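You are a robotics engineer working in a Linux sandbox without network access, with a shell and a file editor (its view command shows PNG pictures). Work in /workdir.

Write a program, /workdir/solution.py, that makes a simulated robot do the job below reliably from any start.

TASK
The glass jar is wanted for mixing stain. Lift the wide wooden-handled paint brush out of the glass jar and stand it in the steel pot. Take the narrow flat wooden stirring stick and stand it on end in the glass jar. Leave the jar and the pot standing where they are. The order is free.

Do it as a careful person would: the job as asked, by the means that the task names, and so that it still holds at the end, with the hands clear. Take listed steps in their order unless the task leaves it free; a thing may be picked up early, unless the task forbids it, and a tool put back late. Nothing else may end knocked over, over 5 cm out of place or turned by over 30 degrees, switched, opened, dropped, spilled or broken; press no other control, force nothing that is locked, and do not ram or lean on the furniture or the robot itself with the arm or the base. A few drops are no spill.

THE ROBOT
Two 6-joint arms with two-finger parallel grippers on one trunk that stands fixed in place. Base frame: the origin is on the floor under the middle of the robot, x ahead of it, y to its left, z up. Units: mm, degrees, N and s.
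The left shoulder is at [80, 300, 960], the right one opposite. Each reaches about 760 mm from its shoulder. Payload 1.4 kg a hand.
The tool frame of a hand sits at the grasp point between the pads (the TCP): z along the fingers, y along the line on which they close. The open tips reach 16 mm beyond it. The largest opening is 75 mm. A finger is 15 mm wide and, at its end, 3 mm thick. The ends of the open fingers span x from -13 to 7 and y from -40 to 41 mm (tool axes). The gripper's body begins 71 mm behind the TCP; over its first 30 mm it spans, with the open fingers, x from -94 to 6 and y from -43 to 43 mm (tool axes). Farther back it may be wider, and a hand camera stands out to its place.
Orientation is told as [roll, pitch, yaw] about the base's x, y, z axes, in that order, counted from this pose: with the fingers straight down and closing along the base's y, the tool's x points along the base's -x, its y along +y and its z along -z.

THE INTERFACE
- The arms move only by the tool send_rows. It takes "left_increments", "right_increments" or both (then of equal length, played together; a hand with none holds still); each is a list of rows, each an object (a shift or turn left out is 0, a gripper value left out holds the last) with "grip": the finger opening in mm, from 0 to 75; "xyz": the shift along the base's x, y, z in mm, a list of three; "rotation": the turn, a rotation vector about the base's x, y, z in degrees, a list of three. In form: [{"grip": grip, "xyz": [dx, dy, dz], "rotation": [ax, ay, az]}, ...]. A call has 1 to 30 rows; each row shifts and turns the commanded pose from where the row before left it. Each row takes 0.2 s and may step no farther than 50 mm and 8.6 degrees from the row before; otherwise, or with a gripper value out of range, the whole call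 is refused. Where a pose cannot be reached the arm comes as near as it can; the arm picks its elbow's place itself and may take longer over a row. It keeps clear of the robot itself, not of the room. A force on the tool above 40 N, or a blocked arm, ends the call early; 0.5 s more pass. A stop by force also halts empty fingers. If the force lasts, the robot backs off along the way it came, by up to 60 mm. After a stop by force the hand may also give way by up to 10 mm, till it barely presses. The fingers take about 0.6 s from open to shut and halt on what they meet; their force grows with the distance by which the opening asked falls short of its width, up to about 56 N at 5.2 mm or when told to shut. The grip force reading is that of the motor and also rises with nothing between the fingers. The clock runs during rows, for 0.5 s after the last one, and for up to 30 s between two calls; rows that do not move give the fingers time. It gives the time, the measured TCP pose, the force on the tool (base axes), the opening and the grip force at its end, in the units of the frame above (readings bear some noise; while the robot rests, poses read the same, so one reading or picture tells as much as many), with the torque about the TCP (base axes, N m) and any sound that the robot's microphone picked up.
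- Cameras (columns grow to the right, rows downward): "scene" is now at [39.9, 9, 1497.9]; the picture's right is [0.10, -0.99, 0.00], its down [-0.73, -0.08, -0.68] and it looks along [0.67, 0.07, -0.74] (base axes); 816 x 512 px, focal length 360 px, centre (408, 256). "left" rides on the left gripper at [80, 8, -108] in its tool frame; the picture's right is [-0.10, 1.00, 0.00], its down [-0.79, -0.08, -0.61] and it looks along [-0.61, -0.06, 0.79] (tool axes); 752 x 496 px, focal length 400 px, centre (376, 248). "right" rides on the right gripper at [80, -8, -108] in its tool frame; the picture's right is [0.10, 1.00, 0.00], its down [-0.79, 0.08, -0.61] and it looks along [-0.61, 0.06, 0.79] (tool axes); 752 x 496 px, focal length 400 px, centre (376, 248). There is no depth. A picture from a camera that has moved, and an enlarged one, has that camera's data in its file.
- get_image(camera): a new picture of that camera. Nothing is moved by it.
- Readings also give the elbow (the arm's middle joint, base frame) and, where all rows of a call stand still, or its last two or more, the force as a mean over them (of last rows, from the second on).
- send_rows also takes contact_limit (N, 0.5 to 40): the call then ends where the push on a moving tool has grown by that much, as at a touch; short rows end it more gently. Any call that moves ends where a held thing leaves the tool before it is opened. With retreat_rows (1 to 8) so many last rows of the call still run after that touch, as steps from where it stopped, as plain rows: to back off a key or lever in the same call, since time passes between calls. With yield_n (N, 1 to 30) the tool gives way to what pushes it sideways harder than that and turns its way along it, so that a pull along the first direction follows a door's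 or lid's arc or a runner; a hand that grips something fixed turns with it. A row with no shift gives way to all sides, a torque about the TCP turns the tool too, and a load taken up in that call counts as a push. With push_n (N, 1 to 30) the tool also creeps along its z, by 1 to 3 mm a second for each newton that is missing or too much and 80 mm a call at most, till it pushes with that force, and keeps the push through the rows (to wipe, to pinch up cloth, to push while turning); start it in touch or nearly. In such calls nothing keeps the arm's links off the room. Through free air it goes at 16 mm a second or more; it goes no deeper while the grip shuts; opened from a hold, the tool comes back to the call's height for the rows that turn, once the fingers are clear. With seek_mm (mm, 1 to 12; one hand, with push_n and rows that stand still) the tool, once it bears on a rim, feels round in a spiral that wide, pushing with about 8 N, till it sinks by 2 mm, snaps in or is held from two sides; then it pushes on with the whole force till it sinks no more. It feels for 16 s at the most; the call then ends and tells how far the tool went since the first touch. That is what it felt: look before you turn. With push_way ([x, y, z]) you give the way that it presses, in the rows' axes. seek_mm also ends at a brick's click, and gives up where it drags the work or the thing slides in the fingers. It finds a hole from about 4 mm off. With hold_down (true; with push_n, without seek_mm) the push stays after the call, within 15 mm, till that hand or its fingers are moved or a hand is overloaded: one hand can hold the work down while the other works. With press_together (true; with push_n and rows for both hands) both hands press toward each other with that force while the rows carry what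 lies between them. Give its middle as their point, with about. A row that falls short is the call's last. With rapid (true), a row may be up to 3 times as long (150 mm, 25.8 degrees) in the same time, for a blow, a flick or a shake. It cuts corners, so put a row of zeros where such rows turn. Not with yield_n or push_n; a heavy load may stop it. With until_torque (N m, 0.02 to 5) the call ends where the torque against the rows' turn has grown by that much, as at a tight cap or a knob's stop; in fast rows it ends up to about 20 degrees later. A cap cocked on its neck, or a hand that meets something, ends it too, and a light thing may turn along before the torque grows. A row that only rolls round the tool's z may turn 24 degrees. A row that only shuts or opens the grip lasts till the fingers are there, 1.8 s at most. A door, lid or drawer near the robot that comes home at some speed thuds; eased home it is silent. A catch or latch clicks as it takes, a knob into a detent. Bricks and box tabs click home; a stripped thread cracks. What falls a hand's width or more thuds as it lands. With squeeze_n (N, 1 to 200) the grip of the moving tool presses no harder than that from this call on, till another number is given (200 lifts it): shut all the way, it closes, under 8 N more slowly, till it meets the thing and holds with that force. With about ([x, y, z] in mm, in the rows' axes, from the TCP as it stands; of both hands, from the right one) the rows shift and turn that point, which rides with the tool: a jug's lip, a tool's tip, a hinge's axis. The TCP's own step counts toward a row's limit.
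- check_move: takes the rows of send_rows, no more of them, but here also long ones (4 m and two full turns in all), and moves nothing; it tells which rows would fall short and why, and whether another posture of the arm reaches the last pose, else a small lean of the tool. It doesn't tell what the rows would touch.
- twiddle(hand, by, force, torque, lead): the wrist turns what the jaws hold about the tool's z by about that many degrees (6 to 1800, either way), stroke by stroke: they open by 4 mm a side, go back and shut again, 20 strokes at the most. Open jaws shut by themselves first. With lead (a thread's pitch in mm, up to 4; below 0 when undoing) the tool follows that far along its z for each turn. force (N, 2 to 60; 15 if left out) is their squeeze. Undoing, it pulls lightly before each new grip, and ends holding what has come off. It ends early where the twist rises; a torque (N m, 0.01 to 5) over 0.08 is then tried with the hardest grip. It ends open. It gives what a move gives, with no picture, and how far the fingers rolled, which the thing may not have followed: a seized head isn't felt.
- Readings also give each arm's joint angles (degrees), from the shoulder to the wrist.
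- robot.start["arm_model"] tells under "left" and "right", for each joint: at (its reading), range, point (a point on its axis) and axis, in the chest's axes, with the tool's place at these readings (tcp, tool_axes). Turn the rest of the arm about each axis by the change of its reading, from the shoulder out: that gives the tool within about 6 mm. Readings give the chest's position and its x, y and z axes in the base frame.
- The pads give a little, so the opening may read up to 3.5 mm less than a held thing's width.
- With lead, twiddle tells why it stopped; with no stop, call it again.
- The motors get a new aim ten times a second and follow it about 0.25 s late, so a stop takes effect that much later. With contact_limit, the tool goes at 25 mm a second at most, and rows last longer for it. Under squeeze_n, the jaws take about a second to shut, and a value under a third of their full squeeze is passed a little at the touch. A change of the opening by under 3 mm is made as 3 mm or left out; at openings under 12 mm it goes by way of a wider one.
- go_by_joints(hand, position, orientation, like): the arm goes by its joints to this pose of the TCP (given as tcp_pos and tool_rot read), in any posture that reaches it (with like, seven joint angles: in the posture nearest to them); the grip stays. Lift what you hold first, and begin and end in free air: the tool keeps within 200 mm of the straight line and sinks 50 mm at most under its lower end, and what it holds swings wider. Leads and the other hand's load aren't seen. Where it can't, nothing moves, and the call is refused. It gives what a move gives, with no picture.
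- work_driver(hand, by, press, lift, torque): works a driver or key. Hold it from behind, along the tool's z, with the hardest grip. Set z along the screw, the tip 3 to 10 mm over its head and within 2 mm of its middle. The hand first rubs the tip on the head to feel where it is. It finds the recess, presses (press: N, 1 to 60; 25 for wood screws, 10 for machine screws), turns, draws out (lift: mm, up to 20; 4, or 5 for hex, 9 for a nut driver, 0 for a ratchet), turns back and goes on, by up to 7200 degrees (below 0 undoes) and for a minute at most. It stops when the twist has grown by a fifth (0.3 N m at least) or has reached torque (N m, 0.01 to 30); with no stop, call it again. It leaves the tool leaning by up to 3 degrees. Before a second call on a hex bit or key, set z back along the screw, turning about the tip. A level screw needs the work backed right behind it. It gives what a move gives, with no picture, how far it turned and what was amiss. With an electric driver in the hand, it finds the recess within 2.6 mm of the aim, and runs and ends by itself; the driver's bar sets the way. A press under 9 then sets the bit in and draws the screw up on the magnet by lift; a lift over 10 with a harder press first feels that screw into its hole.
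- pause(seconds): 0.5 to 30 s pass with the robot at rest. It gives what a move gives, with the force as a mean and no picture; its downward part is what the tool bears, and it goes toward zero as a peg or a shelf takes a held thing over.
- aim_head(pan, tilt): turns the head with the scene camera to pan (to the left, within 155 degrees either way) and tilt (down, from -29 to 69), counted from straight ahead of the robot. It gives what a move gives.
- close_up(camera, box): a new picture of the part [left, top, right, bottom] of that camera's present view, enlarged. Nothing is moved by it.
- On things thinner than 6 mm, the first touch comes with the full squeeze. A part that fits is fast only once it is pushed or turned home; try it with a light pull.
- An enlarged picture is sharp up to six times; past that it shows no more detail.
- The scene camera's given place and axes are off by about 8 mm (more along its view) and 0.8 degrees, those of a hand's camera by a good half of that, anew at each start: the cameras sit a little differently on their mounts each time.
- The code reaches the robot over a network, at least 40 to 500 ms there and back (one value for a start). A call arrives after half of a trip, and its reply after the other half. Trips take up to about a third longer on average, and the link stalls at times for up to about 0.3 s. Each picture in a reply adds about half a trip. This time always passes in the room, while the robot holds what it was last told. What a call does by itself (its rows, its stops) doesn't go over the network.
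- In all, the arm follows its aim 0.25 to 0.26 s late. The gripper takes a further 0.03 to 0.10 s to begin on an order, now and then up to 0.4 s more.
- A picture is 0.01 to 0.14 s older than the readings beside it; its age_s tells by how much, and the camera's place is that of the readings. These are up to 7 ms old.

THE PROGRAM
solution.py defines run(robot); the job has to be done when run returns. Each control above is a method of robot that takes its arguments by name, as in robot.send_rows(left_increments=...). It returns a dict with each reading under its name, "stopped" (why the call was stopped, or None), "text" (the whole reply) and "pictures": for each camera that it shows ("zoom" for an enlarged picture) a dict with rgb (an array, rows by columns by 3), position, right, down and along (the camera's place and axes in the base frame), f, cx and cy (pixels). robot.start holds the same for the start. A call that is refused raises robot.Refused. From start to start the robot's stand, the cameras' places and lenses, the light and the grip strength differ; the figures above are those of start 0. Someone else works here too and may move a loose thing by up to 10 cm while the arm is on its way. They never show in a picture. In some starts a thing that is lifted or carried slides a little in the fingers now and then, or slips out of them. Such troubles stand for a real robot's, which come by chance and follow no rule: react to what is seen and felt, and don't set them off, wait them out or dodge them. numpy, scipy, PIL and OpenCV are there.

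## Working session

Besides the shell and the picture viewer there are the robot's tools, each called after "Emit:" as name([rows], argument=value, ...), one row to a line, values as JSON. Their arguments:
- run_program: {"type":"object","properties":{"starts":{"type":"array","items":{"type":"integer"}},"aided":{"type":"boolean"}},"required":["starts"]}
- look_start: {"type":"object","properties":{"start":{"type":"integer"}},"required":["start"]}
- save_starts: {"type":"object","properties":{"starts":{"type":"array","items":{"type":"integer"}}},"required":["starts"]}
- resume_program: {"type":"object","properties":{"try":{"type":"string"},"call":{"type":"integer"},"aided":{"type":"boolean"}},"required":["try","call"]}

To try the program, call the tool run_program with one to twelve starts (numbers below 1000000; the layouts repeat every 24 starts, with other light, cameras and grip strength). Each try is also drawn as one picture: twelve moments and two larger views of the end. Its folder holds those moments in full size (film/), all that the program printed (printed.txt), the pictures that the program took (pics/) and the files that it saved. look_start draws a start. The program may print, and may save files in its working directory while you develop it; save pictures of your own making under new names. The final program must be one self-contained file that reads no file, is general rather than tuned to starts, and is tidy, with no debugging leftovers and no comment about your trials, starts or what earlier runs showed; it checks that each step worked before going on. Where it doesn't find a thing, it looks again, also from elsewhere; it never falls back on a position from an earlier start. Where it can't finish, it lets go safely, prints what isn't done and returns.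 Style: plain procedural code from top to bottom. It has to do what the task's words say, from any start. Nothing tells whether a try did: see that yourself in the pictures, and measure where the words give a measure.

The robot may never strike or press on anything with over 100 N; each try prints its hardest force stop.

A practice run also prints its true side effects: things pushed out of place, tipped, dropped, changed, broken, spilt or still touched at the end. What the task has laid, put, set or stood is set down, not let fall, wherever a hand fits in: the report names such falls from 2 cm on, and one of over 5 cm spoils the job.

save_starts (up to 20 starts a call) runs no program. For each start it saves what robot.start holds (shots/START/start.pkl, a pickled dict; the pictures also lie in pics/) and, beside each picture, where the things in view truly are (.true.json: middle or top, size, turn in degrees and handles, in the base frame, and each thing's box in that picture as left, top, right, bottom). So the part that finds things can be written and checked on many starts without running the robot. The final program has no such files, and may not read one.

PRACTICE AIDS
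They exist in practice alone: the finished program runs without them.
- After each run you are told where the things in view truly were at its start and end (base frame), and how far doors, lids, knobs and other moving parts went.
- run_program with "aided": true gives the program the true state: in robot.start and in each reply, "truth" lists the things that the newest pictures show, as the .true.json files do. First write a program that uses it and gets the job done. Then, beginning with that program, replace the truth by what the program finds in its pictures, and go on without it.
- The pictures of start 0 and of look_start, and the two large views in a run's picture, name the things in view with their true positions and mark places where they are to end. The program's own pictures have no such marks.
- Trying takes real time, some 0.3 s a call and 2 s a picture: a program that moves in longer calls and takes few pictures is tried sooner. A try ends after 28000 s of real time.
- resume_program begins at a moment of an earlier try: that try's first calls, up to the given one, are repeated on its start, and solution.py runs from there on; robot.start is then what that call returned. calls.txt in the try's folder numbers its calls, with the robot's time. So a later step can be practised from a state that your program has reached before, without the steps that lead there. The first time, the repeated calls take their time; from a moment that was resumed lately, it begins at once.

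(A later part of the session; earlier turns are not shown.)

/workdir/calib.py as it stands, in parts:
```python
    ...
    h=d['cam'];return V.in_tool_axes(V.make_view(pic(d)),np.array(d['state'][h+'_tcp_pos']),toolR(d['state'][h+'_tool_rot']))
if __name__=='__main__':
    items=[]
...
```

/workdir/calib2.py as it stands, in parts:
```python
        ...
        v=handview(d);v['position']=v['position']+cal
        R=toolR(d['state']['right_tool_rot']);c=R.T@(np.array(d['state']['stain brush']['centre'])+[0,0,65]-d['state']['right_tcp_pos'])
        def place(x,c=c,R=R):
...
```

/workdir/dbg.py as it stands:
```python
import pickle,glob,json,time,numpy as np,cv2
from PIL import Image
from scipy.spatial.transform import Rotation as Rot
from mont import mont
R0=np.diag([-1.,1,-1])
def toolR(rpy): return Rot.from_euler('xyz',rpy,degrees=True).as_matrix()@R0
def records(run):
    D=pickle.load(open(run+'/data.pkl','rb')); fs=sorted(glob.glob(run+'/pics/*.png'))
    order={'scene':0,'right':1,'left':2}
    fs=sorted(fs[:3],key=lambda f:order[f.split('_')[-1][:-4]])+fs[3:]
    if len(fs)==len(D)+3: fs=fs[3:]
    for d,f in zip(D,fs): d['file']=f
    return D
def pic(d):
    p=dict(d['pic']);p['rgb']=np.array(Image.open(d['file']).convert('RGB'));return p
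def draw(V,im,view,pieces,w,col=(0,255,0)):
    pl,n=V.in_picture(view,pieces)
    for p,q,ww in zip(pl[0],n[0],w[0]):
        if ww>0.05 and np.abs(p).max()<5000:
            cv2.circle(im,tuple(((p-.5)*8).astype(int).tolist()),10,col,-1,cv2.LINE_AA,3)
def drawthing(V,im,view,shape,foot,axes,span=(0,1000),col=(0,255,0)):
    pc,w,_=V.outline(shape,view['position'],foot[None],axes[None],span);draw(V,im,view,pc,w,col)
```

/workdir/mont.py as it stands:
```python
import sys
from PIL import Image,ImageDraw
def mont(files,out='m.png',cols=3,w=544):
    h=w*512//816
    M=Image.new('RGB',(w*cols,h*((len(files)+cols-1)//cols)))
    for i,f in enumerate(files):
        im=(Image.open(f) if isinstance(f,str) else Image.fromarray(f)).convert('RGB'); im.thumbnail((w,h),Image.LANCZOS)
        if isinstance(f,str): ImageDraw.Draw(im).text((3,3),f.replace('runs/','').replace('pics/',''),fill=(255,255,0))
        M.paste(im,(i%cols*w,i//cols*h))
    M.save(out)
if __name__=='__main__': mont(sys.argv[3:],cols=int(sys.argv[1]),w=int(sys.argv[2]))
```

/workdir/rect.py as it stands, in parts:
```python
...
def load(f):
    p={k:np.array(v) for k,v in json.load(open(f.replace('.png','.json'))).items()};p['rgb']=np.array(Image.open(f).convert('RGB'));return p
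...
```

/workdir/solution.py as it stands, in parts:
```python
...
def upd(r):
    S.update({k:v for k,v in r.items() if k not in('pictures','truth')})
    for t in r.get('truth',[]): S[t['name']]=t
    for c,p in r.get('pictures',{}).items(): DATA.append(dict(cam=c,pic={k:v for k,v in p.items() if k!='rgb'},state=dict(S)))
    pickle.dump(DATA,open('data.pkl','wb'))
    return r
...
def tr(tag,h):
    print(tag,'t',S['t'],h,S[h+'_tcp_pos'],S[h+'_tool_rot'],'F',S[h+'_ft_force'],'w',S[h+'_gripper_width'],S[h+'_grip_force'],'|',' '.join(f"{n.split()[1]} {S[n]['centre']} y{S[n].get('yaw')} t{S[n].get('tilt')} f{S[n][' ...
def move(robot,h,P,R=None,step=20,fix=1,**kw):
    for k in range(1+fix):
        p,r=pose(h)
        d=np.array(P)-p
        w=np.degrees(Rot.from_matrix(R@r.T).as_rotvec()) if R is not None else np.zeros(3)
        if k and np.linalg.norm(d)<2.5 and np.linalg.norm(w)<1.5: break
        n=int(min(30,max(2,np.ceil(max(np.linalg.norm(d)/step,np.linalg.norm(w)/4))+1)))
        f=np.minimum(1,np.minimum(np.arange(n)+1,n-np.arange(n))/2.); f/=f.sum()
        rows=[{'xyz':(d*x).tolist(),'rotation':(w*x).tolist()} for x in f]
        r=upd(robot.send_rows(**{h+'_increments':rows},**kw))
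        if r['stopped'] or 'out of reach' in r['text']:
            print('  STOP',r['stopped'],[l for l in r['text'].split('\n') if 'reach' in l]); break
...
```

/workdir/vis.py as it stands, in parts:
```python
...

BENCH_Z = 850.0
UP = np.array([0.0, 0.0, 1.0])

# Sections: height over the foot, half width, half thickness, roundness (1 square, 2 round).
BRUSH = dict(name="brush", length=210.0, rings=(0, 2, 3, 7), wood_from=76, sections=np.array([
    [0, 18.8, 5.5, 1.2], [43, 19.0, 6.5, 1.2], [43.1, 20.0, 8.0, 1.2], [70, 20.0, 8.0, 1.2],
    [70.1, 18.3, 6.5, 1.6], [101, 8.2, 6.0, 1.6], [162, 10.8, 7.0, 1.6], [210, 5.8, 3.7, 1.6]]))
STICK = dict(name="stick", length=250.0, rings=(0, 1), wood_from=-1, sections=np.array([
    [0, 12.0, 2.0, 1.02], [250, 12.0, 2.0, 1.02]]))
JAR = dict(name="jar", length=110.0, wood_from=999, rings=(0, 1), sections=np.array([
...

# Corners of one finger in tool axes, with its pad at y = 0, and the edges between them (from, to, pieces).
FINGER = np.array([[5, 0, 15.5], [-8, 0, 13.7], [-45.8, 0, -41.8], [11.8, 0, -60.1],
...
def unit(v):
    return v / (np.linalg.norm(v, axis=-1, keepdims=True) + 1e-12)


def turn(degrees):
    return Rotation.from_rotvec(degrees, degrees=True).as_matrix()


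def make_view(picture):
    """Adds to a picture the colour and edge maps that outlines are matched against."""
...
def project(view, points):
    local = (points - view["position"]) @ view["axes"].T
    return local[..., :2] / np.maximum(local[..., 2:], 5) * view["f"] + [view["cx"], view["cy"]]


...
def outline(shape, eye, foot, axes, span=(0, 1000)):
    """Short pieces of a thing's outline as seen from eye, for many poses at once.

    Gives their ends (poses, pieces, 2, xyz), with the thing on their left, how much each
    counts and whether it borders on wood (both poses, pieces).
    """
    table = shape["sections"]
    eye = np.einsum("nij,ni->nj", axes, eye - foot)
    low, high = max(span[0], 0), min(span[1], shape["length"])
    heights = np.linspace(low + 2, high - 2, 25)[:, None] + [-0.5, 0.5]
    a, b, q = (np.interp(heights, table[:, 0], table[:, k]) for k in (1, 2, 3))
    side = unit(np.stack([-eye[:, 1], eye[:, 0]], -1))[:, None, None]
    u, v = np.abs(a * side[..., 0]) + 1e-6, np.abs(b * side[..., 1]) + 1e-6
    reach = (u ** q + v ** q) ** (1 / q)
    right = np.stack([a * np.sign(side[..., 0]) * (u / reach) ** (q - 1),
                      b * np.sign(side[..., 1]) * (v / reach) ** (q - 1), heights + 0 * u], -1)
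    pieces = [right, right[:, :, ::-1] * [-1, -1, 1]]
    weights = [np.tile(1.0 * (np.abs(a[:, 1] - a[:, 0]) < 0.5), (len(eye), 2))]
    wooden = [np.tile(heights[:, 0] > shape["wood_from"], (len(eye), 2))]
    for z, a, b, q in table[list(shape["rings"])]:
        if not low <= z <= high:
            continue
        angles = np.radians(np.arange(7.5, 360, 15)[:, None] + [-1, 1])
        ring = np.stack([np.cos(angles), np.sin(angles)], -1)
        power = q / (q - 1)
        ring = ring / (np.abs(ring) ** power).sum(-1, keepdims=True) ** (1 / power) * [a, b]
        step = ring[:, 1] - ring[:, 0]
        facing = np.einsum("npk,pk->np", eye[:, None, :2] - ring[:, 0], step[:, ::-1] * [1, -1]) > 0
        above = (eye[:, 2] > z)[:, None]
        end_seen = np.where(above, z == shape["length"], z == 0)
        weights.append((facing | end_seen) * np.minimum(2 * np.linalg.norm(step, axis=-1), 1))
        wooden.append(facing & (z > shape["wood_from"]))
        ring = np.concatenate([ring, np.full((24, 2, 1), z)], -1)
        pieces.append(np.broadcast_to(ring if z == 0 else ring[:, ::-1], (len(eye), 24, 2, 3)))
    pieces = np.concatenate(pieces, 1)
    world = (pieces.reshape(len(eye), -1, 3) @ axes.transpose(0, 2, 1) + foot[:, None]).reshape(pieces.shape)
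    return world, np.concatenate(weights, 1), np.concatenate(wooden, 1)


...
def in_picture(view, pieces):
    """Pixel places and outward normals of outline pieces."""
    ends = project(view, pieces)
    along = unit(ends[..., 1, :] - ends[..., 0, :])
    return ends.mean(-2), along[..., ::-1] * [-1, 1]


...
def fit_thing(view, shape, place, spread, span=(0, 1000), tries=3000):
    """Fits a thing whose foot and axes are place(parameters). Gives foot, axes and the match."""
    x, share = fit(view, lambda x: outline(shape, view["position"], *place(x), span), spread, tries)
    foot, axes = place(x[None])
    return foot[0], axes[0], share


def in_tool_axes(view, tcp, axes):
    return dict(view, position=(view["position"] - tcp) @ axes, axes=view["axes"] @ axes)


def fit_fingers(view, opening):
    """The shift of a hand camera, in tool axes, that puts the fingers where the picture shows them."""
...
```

View /workdir/m.png

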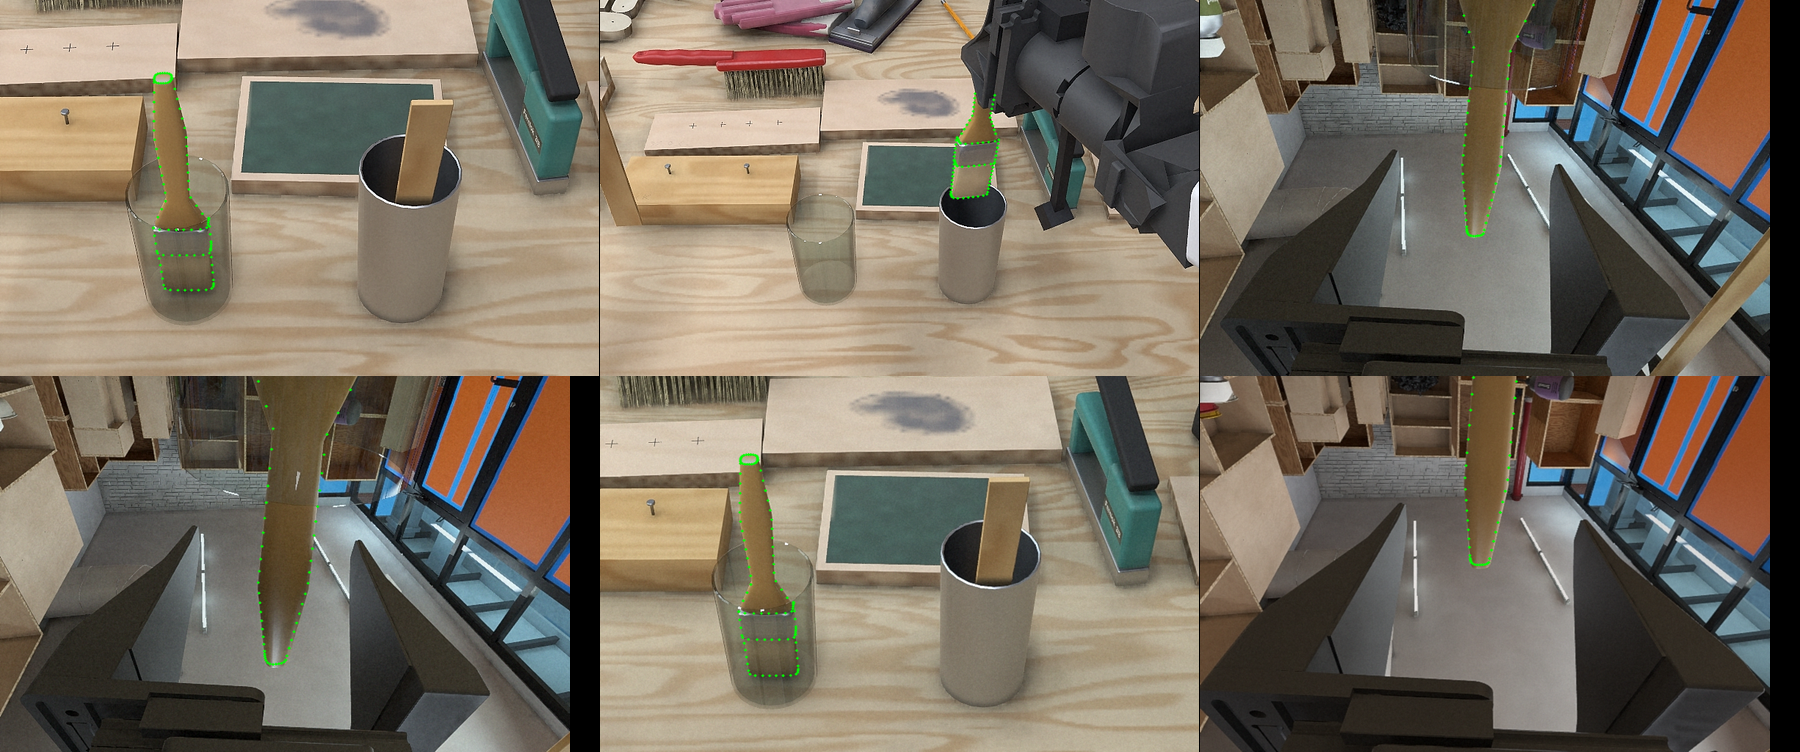

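```bash
cd /workdir
python3 - <<'E'
s=open('vis.py').read()
a=s.index('BRUSH = ');b=s.index('# Corners of one')
s=s[:a]+'''BRUSH = dict(name="brush", length=210.0, rings=(0, 2, 3, 7), wood=(76, 195), grip=152.0, lean=0.0, sections=np.array([
    [0, 19.1, 5.9, 1.3], [44, 19.1, 7.0, 1.15], [44.1, 20.0, 8.0, 1.2], [72.5, 20.0, 8.0, 1.2],
    [72.6, 18.7, 7.0, 1.55], [99, 8.0, 6.0, 1.6], [160.5, 10.8, 5.8, 1.65], [210, 5.5, 4.6, 1.55]]))
STICK = dict(name="stick", length=250.0, rings=(0, 1), wood=(-1, 251), grip=195.0, lean=13.0, sections=np.array([
    [0, 12.0, 2.0, 1.02], [250, 12.0, 2.0, 1.02]]))
JAR = dict(name="jar", length=110.0, rings=(0, 1), wood=(0, 0), sections=np.array([
    [0, 33.5, 33.5, 2], [110, 35.3, 35.3, 2]]))
POT = dict(name="pot", length=130.0, rings=(0, 1), wood=(0, 0), sections=np.array([
    [0, 32.9, 32.9, 2], [130, 33.6, 33.6, 2]]))

'''+s[b:]
s=s.replace('heights[:, 0] > shape["wood_from"]','(heights[:, 0] > wood_from) & (heights[:, 0] < wood_to)').replace('facing & (z > shape["wood_from"])','facing & (wood_from < z < wood_to)')
s=s.replace('    table = shape["sections"]\n','    table, (wood_from, wood_to) = shape["sections"], shape["wood"]\n')
s+='''

def fit_near(view, rod, foot, axes, pivot, shifts, turns, span=(0, 1000)):
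    """Fits a rod near a given pose; it may shift, and turn about the point at the height pivot."""
    def place(x):
        turned = turn(x[:, 3:]) @ axes
        return foot + x[:, :3] + pivot * (axes[:, 2] - turned[:, :, 2]), turned

    return fit_thing(view, rod, place, [*shifts, *turns], span, tries=6000)


def fit_vessel(view, vessel, near, spread, taken=None):
    """Fits an upright vessel near a place, but not at a place that is taken. Gives its foot and the match."""
    def model(x):
        feet = near + x
        pieces, weights, wooden = outline(vessel, view["position"], feet, np.tile(np.eye(3), (len(x), 1, 1)))
        if taken is not None:
            weights = weights * (np.linalg.norm((feet - taken)[:, :2], axis=1) > 55)[:, None]
        return pieces, weights, wooden

    shift, share = fit(view, model, spread, tries=int(600 + 0.8 * spread[0] * spread[1]))
    return near + shift, share


def fit_standing(view, rod, vessel, base):
    """Fits a rod that stands or leans, in any direction, in the vessel at base."""
    def place(x):
        foot = base + np.c_[x[:, :2], np.full(len(x), FLOOR)]
        axis = unit(np.c_[x[:, 2:4] - x[:, :2], np.full(len(x), vessel["length"] - FLOOR)])
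        heading = np.radians(90 + x[:, 4])
        thickness = unit(np.cross(axis, np.c_[np.cos(heading), np.sin(heading), 0 * heading]))
        return foot, np.stack([np.cross(thickness, axis), thickness, axis], -1)

    span = (0 if vessel is JAR else 120, 1000)
    return fit_thing(view, rod, place, [9, 9, 17, 17, 35], span, tries=12000)
'''
s=s.replace("BENCH_Z = 850.0\n","BENCH_Z = 850.0\nFLOOR = 4.0\n")
open('vis.py','w').write(s)
E
cat > ctl.py <<'E'


class Setback(Exception):
    """A step did not work out."""


# ---------------------------------------------------------------- moving

def note(state, reply):
    state["readings"].update({key: value for key, value in reply.items() if key != "pictures"})
    return reply


def tool_pose(state, hand):
    readings = state["readings"]
    axes = Rotation.from_euler("xyz", readings[hand + "_tool_rot"], degrees=True).as_matrix()
    return np.array(readings[hand + "_tcp_pos"], float), axes * [-1, 1, -1]


def opening(state, hand):
    return state["readings"][hand + "_gripper_width"]


def outward(hand, point):
    """The level direction from a hand's shoulder to a point."""
    return unit((point - [60, 300 * SIDE[hand], 0]) * [1, 1, 0])


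def across(axis, heading):
    """Tool axes for holding a rod with this axis, the fingers pointing as near to heading as they can."""
    along = unit(heading - axis * (heading @ axis))
    return np.stack([-axis, np.cross(axis, along), along], -1)


def leaning(heading, degrees):
    """The upright direction, leaned back from heading."""
    return np.cos(np.radians(degrees)) * UP - np.sin(np.radians(degrees)) * heading


def rotation_between(start, end):
    return Rotation.from_matrix(end @ start.T).as_rotvec(degrees=True)


def send(robot, state, hand, rows):
    reply = note(state, robot.send_rows(**{hand + "_increments": rows}))
    if reply["stopped"]:
        raise Setback(reply["stopped"])
    return "out of reach" not in reply["text"]


def move(robot, state, hand, target, axes, point=(0, 0, 0), step=25, passes=1, within=3):
    """Takes a point that rides with the tool straight to target while the tool turns to axes.

    The joints are soft, so further passes make up what is still missing. Gives the distance that is left.
    """
    for done in range(passes + 1):
        tcp, now = tool_pose(state, hand)
        shift, rotation = target - tcp - now @ point, rotation_between(now, axes)
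        distance, angle = np.linalg.norm(shift), np.linalg.norm(rotation)
        if done == passes or (done and distance < within and angle < 2):
            break
        swing = np.radians(angle) * np.linalg.norm(point)
        count = int(min(max((distance + swing) / step, angle / 5) + 2.5, 30))
        shares = np.minimum(np.minimum(np.arange(1, count + 1), np.arange(count, 0, -1)), 2.0)
        shares /= shares.sum()
        progress = np.r_[0, np.cumsum(shares)][:, None]
        shifts = np.diff(progress * shift - turn(progress * rotation) @ now @ point, axis=0)
        rows = [{"xyz": xyz.tolist(), "rotation": (share * rotation).tolist()} for xyz, share in zip(shifts, shares)]
        if not send(robot, state, hand, rows):
            tcp, now = tool_pose(state, hand)
            return np.linalg.norm(target - tcp - now @ point)
    return distance


def can_reach(robot, state, hand, poses):
    rows, (tcp, now) = [], tool_pose(state, hand)
    for target, axes in poses:
        rows.append({"xyz": (target - tcp).tolist(), "rotation": rotation_between(now, axes).tolist()})
        tcp, now = target, axes
    return "every row is in reach" in robot.check_move(**{hand + "_increments": rows})["text"]


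def set_grip(robot, state, hand, width):
    note(state, robot.send_rows(**{hand + "_increments": [{"grip": width}] * 2}))


def lane(state):
    """The distance ahead at which a hand or a rod passes in front of both vessels and what leans in them."""
    return min(state["jar"][0], state["pot"][0]) - 150


def rest(robot, state, hand):
    """Draws an empty hand back and takes it to its own side."""
    tcp, axes = tool_pose(state, hand)
    home = np.array([400, 300 * SIDE[hand], 1080])
    if np.linalg.norm(tcp - home) < 40:
        return
    move(robot, state, hand, tcp - 70 * axes[:, 2], axes, step=18)
    tcp = tool_pose(state, hand)[0]
    front = np.array([min(tcp[0], lane(state)), tcp[1], max(tcp[2], home[2])])
    move(robot, state, hand, front, across(UP, unit(outward(hand, front) + AHEAD)))
    move(robot, state, hand, home, across(UP, AHEAD), step=35)


# ---------------------------------------------------------------- looking

def aim_head(robot, state, pan, tilt):
    note(state, robot.aim_head(pan=pan, tilt=tilt))
    picture = robot.get_image(camera="scene")["pictures"]["scene"]
    state["head"] = dict(picture, axes=np.array([picture["right"], picture["down"], picture["along"]], float))


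def head_view(robot, state, centre, radius):
    """An enlarged picture that shows this many mm above and below a point."""
    head = state["head"]
    size = np.array(head["rgb"].shape[1::-1])
    half = np.minimum(size / size[1] * radius * head["f"] / np.linalg.norm(centre - head["position"]), size / 2)
    middle = np.clip(project(head, centre), half, size - half)
    box = [int(round(edge)) for edge in (*(middle - half), *(middle + half))]
    view = make_view(robot.close_up(camera="scene", box=box)["pictures"]["zoom"])
    view["position"] = view["position"] + state["head_shift"]
    return view


def hand_view(robot, state, hand):
    """A picture of a hand's camera, in that hand's tool axes."""
    view = in_tool_axes(make_view(robot.get_image(camera=hand)["pictures"][hand]), *tool_pose(state, hand))
    view["position"], view["axes"] = state["mount"].get(hand, (view["position"], view["axes"]))
    return view


def calibrate_hand(robot, state, hand):
    """Finds where a hand's camera sits from where it sees the open fingers."""
    view = hand_view(robot, state, hand)
    shift, share = fit_fingers(view, opening(state, hand))
    if share > 0.7:
        state["mount"][hand] = view["position"] + shift, view["axes"]


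def find_vessels(robot, state):
    """Searches the bench for the pot and the jar, from several directions of the head if need be."""
    for pan, middle in ((0, [590, 20]), (6, [560, 160]), (-6, [560, -160]), (3, [680, 0]), (-3, [470, 0])):
        aim_head(robot, state, pan, 43)
        middle = np.array([*middle, BENCH_Z])
        wide = head_view(robot, state, middle + 50 * UP, 210)
        found = []
        for vessel in (POT, JAR):
            taken = found[0] if found else None
            rough = fit_vessel(wide, vessel, middle, [90, 150, 0.1], taken)[0]
            view = head_view(robot, state, rough + 110 * UP, 150)
            base, share = fit_vessel(view, vessel, rough, [8, 8, 6], taken)
            if share < VESSEL_MATCH:
                break
            found.append(base)
        if len(found) == 2:
            rise = (BENCH_Z - np.mean(found, 0)[2]) * UP
            state["head_shift"] = state["head_shift"] + rise
            state["pot"], state["jar"] = (np.r_[base[:2], BENCH_Z] for base in found)
            return
    raise Setback("the jar and the pot are not both to be seen")


def look_at_vessel(robot, state, vessel):
    """Measures a vessel's place anew, searching round about if it is not where it was. Gives the picture."""
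    name = vessel["name"]
    other = state["pot" if vessel is JAR else "jar"]
    for attempt in range(2):
        view = head_view(robot, state, state[name] + 125 * UP, 150)
        base, share = fit_vessel(view, vessel, state[name], [6, 6, 0.1], other)
        if share > VESSEL_MATCH:
            state[name] = base
            return view
        if not attempt:
            wide = head_view(robot, state, state[name] + 60 * UP, 210)
            base, share = fit_vessel(wide, vessel, state[name], [70, 70, 0.1], other)
            if share > VESSEL_MATCH:
                state[name] = base
    raise Setback(f"the {name} is not to be seen")


def look_into(robot, state, rod, vessel):
    """The pose of a rod if it stands in this vessel, else None."""
    view = look_at_vessel(robot, state, vessel)
    foot, axes, share = fit_standing(view, rod, vessel, state[vessel["name"]])
    return (foot, axes) if share > ROD_MATCH else None


# ---------------------------------------------------------------- holding

def look_at_hold(robot, state, hold):
    """Measures how a rod sits in the fingers now; it may have slid, swung or rolled over."""
    hand, rod = hold["hand"], hold["rod"]
    if opening(state, hand) < EMPTY:
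        raise Setback(f"the {rod['name']} is not in the fingers")
    view = hand_view(robot, state, hand)
    foot, axes = hold["seen"]
    height = foot[0] / -axes[0, 2]
    guesses = [axes]
    if abs(opening(state, hand) - hold["width"]) > 4:
        guesses.append(axes @ turn([0, 0, 90]))
    fits = [fit_near(view, rod, foot, guess, height, [12, 1.5, 5], [5, 4, 2], (height - 100, 1000)) for guess in guesses]
    foot, axes, share = max(fits, key=lambda result: result[2])
    if share > HOLD_MATCH:
        hold["seen"] = foot, axes
    elif opening(state, hand) < 1:
        raise Setback(f"the {rod['name']} is not in the fingers")
    hold["width"] = opening(state, hand)


def held_pose(hold):
    """Foot and axes of a held rod in the tool's axes as the arm reads them."""
    foot, axes = hold["seen"]
    return hold["twist"] @ foot + hold["offset"], hold["twist"] @ axes


def held_in_room(state, hold):
    tcp, tool = tool_pose(state, hold["hand"])
    foot, axes = held_pose(hold)
    return tcp + tool @ foot, tool @ axes


def carry(robot, state, hold, target, lean=0.0, **how):
    """Takes a held rod's foot straight to target; the rod ends leaning toward the shoulder by lean."""
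    heading = outward(hold["hand"], target)
    foot, axes = held_pose(hold)
    tool = across(leaning(heading, lean), heading) @ across(axes[:, 2], UP).T
    return move(robot, state, hold["hand"], target, tool, foot, **how)


def choose_grasp(robot, state, hand, rod, foot, axes):
    """Tool axes for taking a rod, across its width if the arm can come from that side, else by its faces."""
    point = foot + rod["grip"] * axes[:, 2]
    radial = outward(hand, point)
    options = []
    for column, handicap in ((1, 0.0), (0, 0.35)):
        heading = axes[:, column] * np.sign(axes[:, column] @ radial)
        options.append((handicap - heading @ radial, heading))
    for give in (0, 0.25, 0.6, 1.5):
        for _, heading in sorted(options, key=lambda option: option[0]):
            tool = across(axes[:, 2], heading + give * radial)
            if can_reach(robot, state, hand, [(point - 80 * tool[:, 2], tool), (point + 12 * tool[:, 2], tool)]):
                return tool
    raise Setback(f"the {rod['name']} is out of the {hand} hand's reach")


def take(robot, state, hand, rod, foot, axes):
    """Closes a hand on a standing rod, guided by the hand's camera. Gives the hold."""
    point = foot + rod["grip"] * axes[:, 2]
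    tool = choose_grasp(robot, state, hand, rod, foot, axes)
    wanted = tool.T @ axes
    before = point - 75 * tool[:, 2]
    front = np.array([min(before[0], lane(state)), before[1], max(before[2], 1050)])
    move(robot, state, hand, front, across(UP, unit(tool[:, 2] + outward(hand, front))), step=35)
    move(robot, state, hand, before, tool, passes=2, within=6)

    tcp, tool = tool_pose(state, hand)
    seen, spread, gap = (tool.T @ (foot - tcp), tool.T @ axes), ([16, 18, 20], [6, 4, 4]), 30
    for _ in range(8):
        view = hand_view(robot, state, hand)
        *seen, share = fit_near(view, rod, *seen, rod["grip"], *spread, span=(rod["grip"] - 90, 1000))
        if share < APPROACH_MATCH:
            raise Setback(f"the {hand} hand's camera does not find the {rod['name']}")
        miss = seen[0] + rod["grip"] * seen[1][:, 2] + DEPTH * UP
        askew = rotation_between(wanted, seen[1])
        if (np.abs(miss) < [6, 2.5, 5]).all() and np.linalg.norm(askew) < 5:
            break
        tcp, tool = tool_pose(state, hand)
        aligned = tool @ turn(askew * (1 if gap else 0.6))
        place = tcp + tool @ (miss - DEPTH * UP)
        move(robot, state, hand, place + (DEPTH - gap) * aligned[:, 2], aligned, step=12, passes=3, within=2)
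        moved, turned = tool_pose(state, hand)
        seen = turned.T @ (tcp + tool @ seen[0] - moved), turned.T @ tool @ seen[1]
        spread, gap = ([5, 5, 7], [4, 2.5, 2.5]), 0
    else:
        if (np.abs(miss) > [12, 6, 10]).any():
            raise Setback(f"the {hand} hand does not settle round the {rod['name']}")

    tcp, tool = tool_pose(state, hand)
    twist = tool.T @ axes @ seen[1].T
    hold = dict(hand=hand, rod=rod, seen=seen, twist=twist, offset=tool.T @ (foot - tcp) - twist @ seen[0])
    set_grip(robot, state, hand, 0)
    hold["width"] = opening(state, hand)
    look_at_hold(robot, state, hold)
    return hold


def lift_clear(robot, state, hold):
    """Raises a held rod until its foot is above both rims, allowing for what it slides on the way."""
    for _ in range(4):
        foot = held_in_room(state, hold)[0]
        if foot[2] > CARRY_Z - 12:
            return
        carry(robot, state, hold, np.r_[foot[:2], CARRY_Z], lean=14, step=14, passes=2, within=8)
        look_at_hold(robot, state, hold)
    raise Setback(f"the {hold['rod']['name']} does not come clear")


def wait_aside(robot, state, hold, goal):
    """Carries a rod round the front of the vessels to its hand's own side."""
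    foot = held_in_room(state, hold)[0]
    beside = state[goal["name"]][1] + 200 * SIDE[hold["hand"]]
    for place in ([lane(state) + 20, foot[1]], [lane(state) + 20, beside]):
        carry(robot, state, hold, np.r_[place, CARRY_Z], lean=5)


def centre_over(robot, state, hold, vessel):
    """Brings a held rod's foot over the middle of a vessel, by the head camera."""
    rod, spread = hold["rod"], [16, 16, 0.3]
    for _ in range(7):
        look_at_hold(robot, state, hold)
        view = look_at_vessel(robot, state, vessel)
        foot, axes = held_in_room(state, hold)
        found, found_axes, share = fit_near(view, rod, foot, axes, 0, spread, [4, 4, 8], span=(0, rod["grip"] - 45))
        if share < ROD_MATCH:
            raise Setback(f"the head camera does not find the held {rod['name']}")
        hold["offset"] = hold["offset"] + tool_pose(state, hold["hand"])[1].T @ (found - foot)
        base = state[vessel["name"]]
        if np.linalg.norm((base - found)[:2]) < 4.5:
            return
        above = max(found[2], base[2] + vessel["length"] + 22)
        carry(robot, state, hold, np.r_[base[:2], above], step=12, passes=2, within=2.5)
        spread = [8, 8, 0.3]
    raise Setback(f"the {rod['name']} does not settle over the {vessel['name']}")


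def put(robot, state, hold, vessel):
    """Stands a held rod on a vessel's floor and lets go."""
    hand, rod, name = hold["hand"], hold["rod"], vessel["name"]
    look_at_vessel(robot, state, vessel)
    carry(robot, state, hold, np.r_[state[name][:2], CARRY_Z], passes=2, within=6)
    centre_over(robot, state, hold, vessel)

    floor, rim = state[name] + FLOOR * UP, vessel["length"] - FLOOR
    for height, lean in ((rim - 25, 0), (rim - 65, 0), (14, 0.7 * rod["lean"])):
        if carry(robot, state, hold, floor + height * UP, lean, step=9, passes=2, within=4) > 12:
            raise Setback(f"the {rod['name']} does not go down into the {name}")
    look_at_hold(robot, state, hold)
    stalled = 0
    while stalled < 2:
        foot = held_in_room(state, hold)[0]
        if foot[2] < floor[2] - 14:
            break
        send(robot, state, hand, [{"xyz": [0, 0, -2]}] * 2)
        height = held_in_room(state, hold)[0][2]
        stalled = stalled + 1 if foot[2] - height < 1.5 and height < floor[2] + 12 else 0
    set_grip(robot, state, hand, 75)


# ---------------------------------------------------------------- the job

def run(robot):
    state = dict(readings={}, mount={}, head_shift=np.zeros(3))
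    note(state, robot.start)
    for hand in SIDE:
        calibrate_hand(robot, state, hand)
        tcp, axes = tool_pose(state, hand)
        move(robot, state, hand, tcp + 75 * UP, turn([0, -10, 0]) @ axes)
        move(robot, state, hand, np.array([400, 300 * SIDE[hand], 1080]), across(UP, AHEAD))
    find_vessels(robot, state)
    hands = ("right", "left") if state["pot"][1] < state["jar"][1] else ("left", "right")
    jobs = [dict(rod=BRUSH, start=JAR, goal=POT, hand=hands[0], hold=None, done=False),
            dict(rod=STICK, start=POT, goal=JAR, hand=hands[1], hold=None, done=False)]
    for _ in range(14):
        open_jobs = [job for job in jobs if not job["done"]]
        if not open_jobs:
            break
        to_take = [job for job in open_jobs if not job["hold"]]
        job = to_take[0] if to_take else open_jobs[-1]
        rod, hand = job["rod"], job["hand"]
        try:
            if to_take:
                pose = look_into(robot, state, rod, job["start"])
                if pose is None:
                    raise Setback(f"the {rod['name']} is not to be seen")
                job["hold"] = take(robot, state, hand, rod, *pose)
                lift_clear(robot, state, job["hold"])
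                if len(to_take) > 1:
                    wait_aside(robot, state, job["hold"], job["goal"])
            else:
                put(robot, state, job["hold"], job["goal"])
                job["hold"] = None
                rest(robot, state, hand)
                job["done"] = look_into(robot, state, rod, job["goal"]) is not None
        except Setback as setback:
            print("setback:", setback)
            note(state, robot.pause(seconds=0.6))
            if job["hold"] and opening(state, hand) > EMPTY:
                lift_clear(robot, state, job["hold"])
            else:
                job["hold"] = None
                set_grip(robot, state, hand, 75)
                rest(robot, state, hand)
    print("done:", [job["done"] for job in jobs])
E
python3 - <<'E'
s=open('/workdir/vis.py').read()
s=s.replace("UP = np.array([0.0, 0.0, 1.0])\n",'''UP = np.array([0.0, 0.0, 1.0])
AHEAD = np.array([1.0, 0.0, 0.0])
SIDE = {"left": 1, "right": -1}
CARRY_Z = BENCH_Z + 160
DEPTH = 7.0
EMPTY = 0.6
VESSEL_MATCH, ROD_MATCH, APPROACH_MATCH, HOLD_MATCH = 0.5, 0.5, 0.5, 0.4
''')
open('/workdir/vis.py','w').write(s)
E
cat > wrap.py <<'E'


# ======== development wrapper
import pickle, sys, time, traceback
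_LOG = open('log.txt', 'w'); _DATA = []; _S = {}; _FITS = []
def _log(*a): _LOG.write(' '.join(map(str, a)) + '\n'); _LOG.flush()
def _r(x, n=0): return np.round(np.array(x, float), n).astype(int if n == 0 else float).tolist()
def _stack():
    return '>'.join(f.name for f in traceback.extract_stack() if f.name in globals() and not f.name.startswith('_') and f.name not in ('run', 'fit', 'send', 'move', 'note'))
def _truth():
    o = ''
    for n in ('stain brush', 'stir stick'):
        if n in _S: t = _S[n]; o += f" {n.split()[1]} {_r(t['centre'])} y{t['yaw']:.0f} t{t['tilt']} f{t['foot_top_z'][0]:.0f}"
    for n in ('brush jar', 'stick pot'):
        if n in _S: o += f" {_r(_S[n]['centre'][:2])}"
    return o
class _Proxy:
    def __init__(s, robot):
        s.r = robot; s.Refused = robot.Refused; s.start = s.keep('start', {}, robot.start); s.n = 0
    def keep(s, name, kw, r):
        _S.update({k: v for k, v in r.items() if k not in ('pictures', 'truth')})
        for t in r.get('truth', []): _S[t['name']] = t
        for c, p in r.get('pictures', {}).items():
            _DATA.append(dict(cam=c, pic={k: v for k, v in p.items() if k != 'rgb'}, state=dict(_S), where=_stack()))
        if name in ('send_rows', 'go_by_joints'):
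            h = 'left' if 'left_increments' in kw or kw.get('hand') == 'left' else 'right'
            _log(f"#{s.n} {_S['t']} {_stack()} {h[0]} {_r(_S[h+'_tcp_pos'])} F{_r(_S[h+'_ft_force'])} w{_S[h+'_gripper_width']} |{_truth()}",
                 'STOP ' + r['stopped'] if r['stopped'] else '', *['REACH ' + l[-70:] for l in r['text'].split('\n') if 'out of reach' in l or 'sound' in l or 'heard' in l])
        return {k: v for k, v in r.items() if k != 'truth'}
    def __getattr__(s, name):
        def call(**kw):
            s.n += 1
            return s.keep(name, kw, getattr(s.r, name)(**kw))
        return call
_fit = fit
def fit(view, model, spread, *a, **k):
    t = time.process_time(); x, share = _fit(view, model, spread, *a, **k)
    _log(f"   fit{len(_FITS)} pic{len(_DATA)-1} {_stack()} {_r(x, 1)} {share:.2f} ({time.process_time()-t:.1f}s)")
    pieces, w, _ = model(x[None]); pl = in_picture(view, pieces)[0][0]
    _FITS.append(dict(pic=len(_DATA) - 1, where=_stack(), x=x, share=share, points=pl[w[0] > .05].astype(np.float32)))
    return x, share
_print = print
def print(*a): _log('PRINT', *a); _print(*a)
_centre_over = centre_over
def centre_over(robot, state, hold, vessel):
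    _centre_over(robot, state, hold, vessel)
    f, a = held_in_room(state, hold)
    _log('HOVER', hold['rod']['name'], 'est foot-base', _r(f - state[vessel['name']]), 'est mid-base', _r(f + a[:, 2] * hold['rod']['length'] / 2 - state[vessel['name']]), '|', _truth())
_look_at_hold = look_at_hold
def look_at_hold(robot, state, hold):
    _look_at_hold(robot, state, hold)
    f, a = hold['seen']; hgt = f[0] / -a[0, 2]
    _log('   HOLD', hold['rod']['name'], 'grip', _r(hgt), 'at', _r(f + hgt * a[:, 2]), 'axis', _r(np.degrees(a[1:, 2])), 'w', hold['width'], 'footz', _r(held_in_room(state, hold)[0][2]), '|', _truth())
_run = run
def run(robot):
    try: _run(_Proxy(robot))
    except Exception: _log(traceback.format_exc()); raise
    finally: pickle.dump(_DATA, open('data.pkl', 'wb')); pickle.dump(_FITS, open('fits.pkl', 'wb'))
E
cat > build.sh <<'E'
cd /workdir; cat vis.py ctl.py > main.py
if [ "$1" = final ]; then cp main.py solution.py; else cat main.py wrap.py > solution.py; fi
python3 -c "import ast;ast.parse(open('solution.py').read())"
E
sh build.sh dev
cat > show.py <<'E'
import sys
from dbg import *
def overlay(run,k):
    D=records(run);F=pickle.load(open(run+'/fits.pkl','rb'));f=F[k];im=pic(D[f['pic']])['rgb'].copy()
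    for p in f['points']:
        if np.abs(p).max()<5000: cv2.circle(im,tuple(((p-.5)*8).astype(int).tolist()),12,(0,255,0),-1,cv2.LINE_AA,3)
    cv2.putText(im,f"{run[5:]} fit{k} {f['share']:.2f}",(5,22),0,.7,(255,255,0),2);return im
if __name__=='__main__':
    ims=[]
    for a in sys.argv[3:]:
        run,ks=a.split(':');ims+=[overlay('runs/'+run,int(k)) for k in ks.split(',')]
    mont(ims,cols=int(sys.argv[1]),w=int(sys.argv[2]))
E
```

```text
(no output)
```

Emit:
run_program(starts=[2], aided=true)

```text
start 2: the program ran to its end; ended at 182 s after 95 calls; force stops 0; side effects: none; picture: runs/008_start2/film.png
truly, at the start (base frame, mm): stain brush middle [600.0, 130.0, 959.0], turned -90.0 degrees; stick pot middle [600.0, -30.0, 915.0], turned -90.0 degrees; stir stick middle [575.0, -30.0, 975.0], turned -90.0 degrees; brush jar middle [600.0, 130.0, 905.0], turned -90.0 degrees; toe kick block middle [735.0, 290.0, 869.0], turned -90.0 degrees; drawer liner panel middle [760.0, -290.0, 856.0], turned -90.0 degrees; staple gun middle [780.0, -150.0, 894.0], turned -82.0 degrees; staple gun lever middle [779.0, -150.0, 967.0], turned to -0.0 degrees (shut 0.0, open 19.0); wall cleat middle [725.0, 580.0, 869.0], turned -88.0 degrees
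truly, at the end (base frame, mm): stain brush middle [583.0, -39.0, 959.0], turned -58.0 degrees; stick pot middle [600.0, -30.0, 915.0], turned -90.0 degrees; stir stick middle [573.0, 143.0, 968.0], turned -112.0 degrees; brush jar middle [600.0, 130.0, 905.0], turned -90.0 degrees; nail middle [745.0, 240.0, 898.0], slid to 0.0 (shut 0.0, open 14.0); toe kick block middle [735.0, 290.0, 869.0], turned -90.0 degrees
truly, parts that move: staple gun lever turns from 0 (shut) to 19 (open) degrees: -0 at the start, -0 to -0 on the way, -0 at the end; nail slides from 0 (shut) to 14 (open) mm: 0 at the start, 0 to 0 on the way, 0 at the end
done: [True, True]
```

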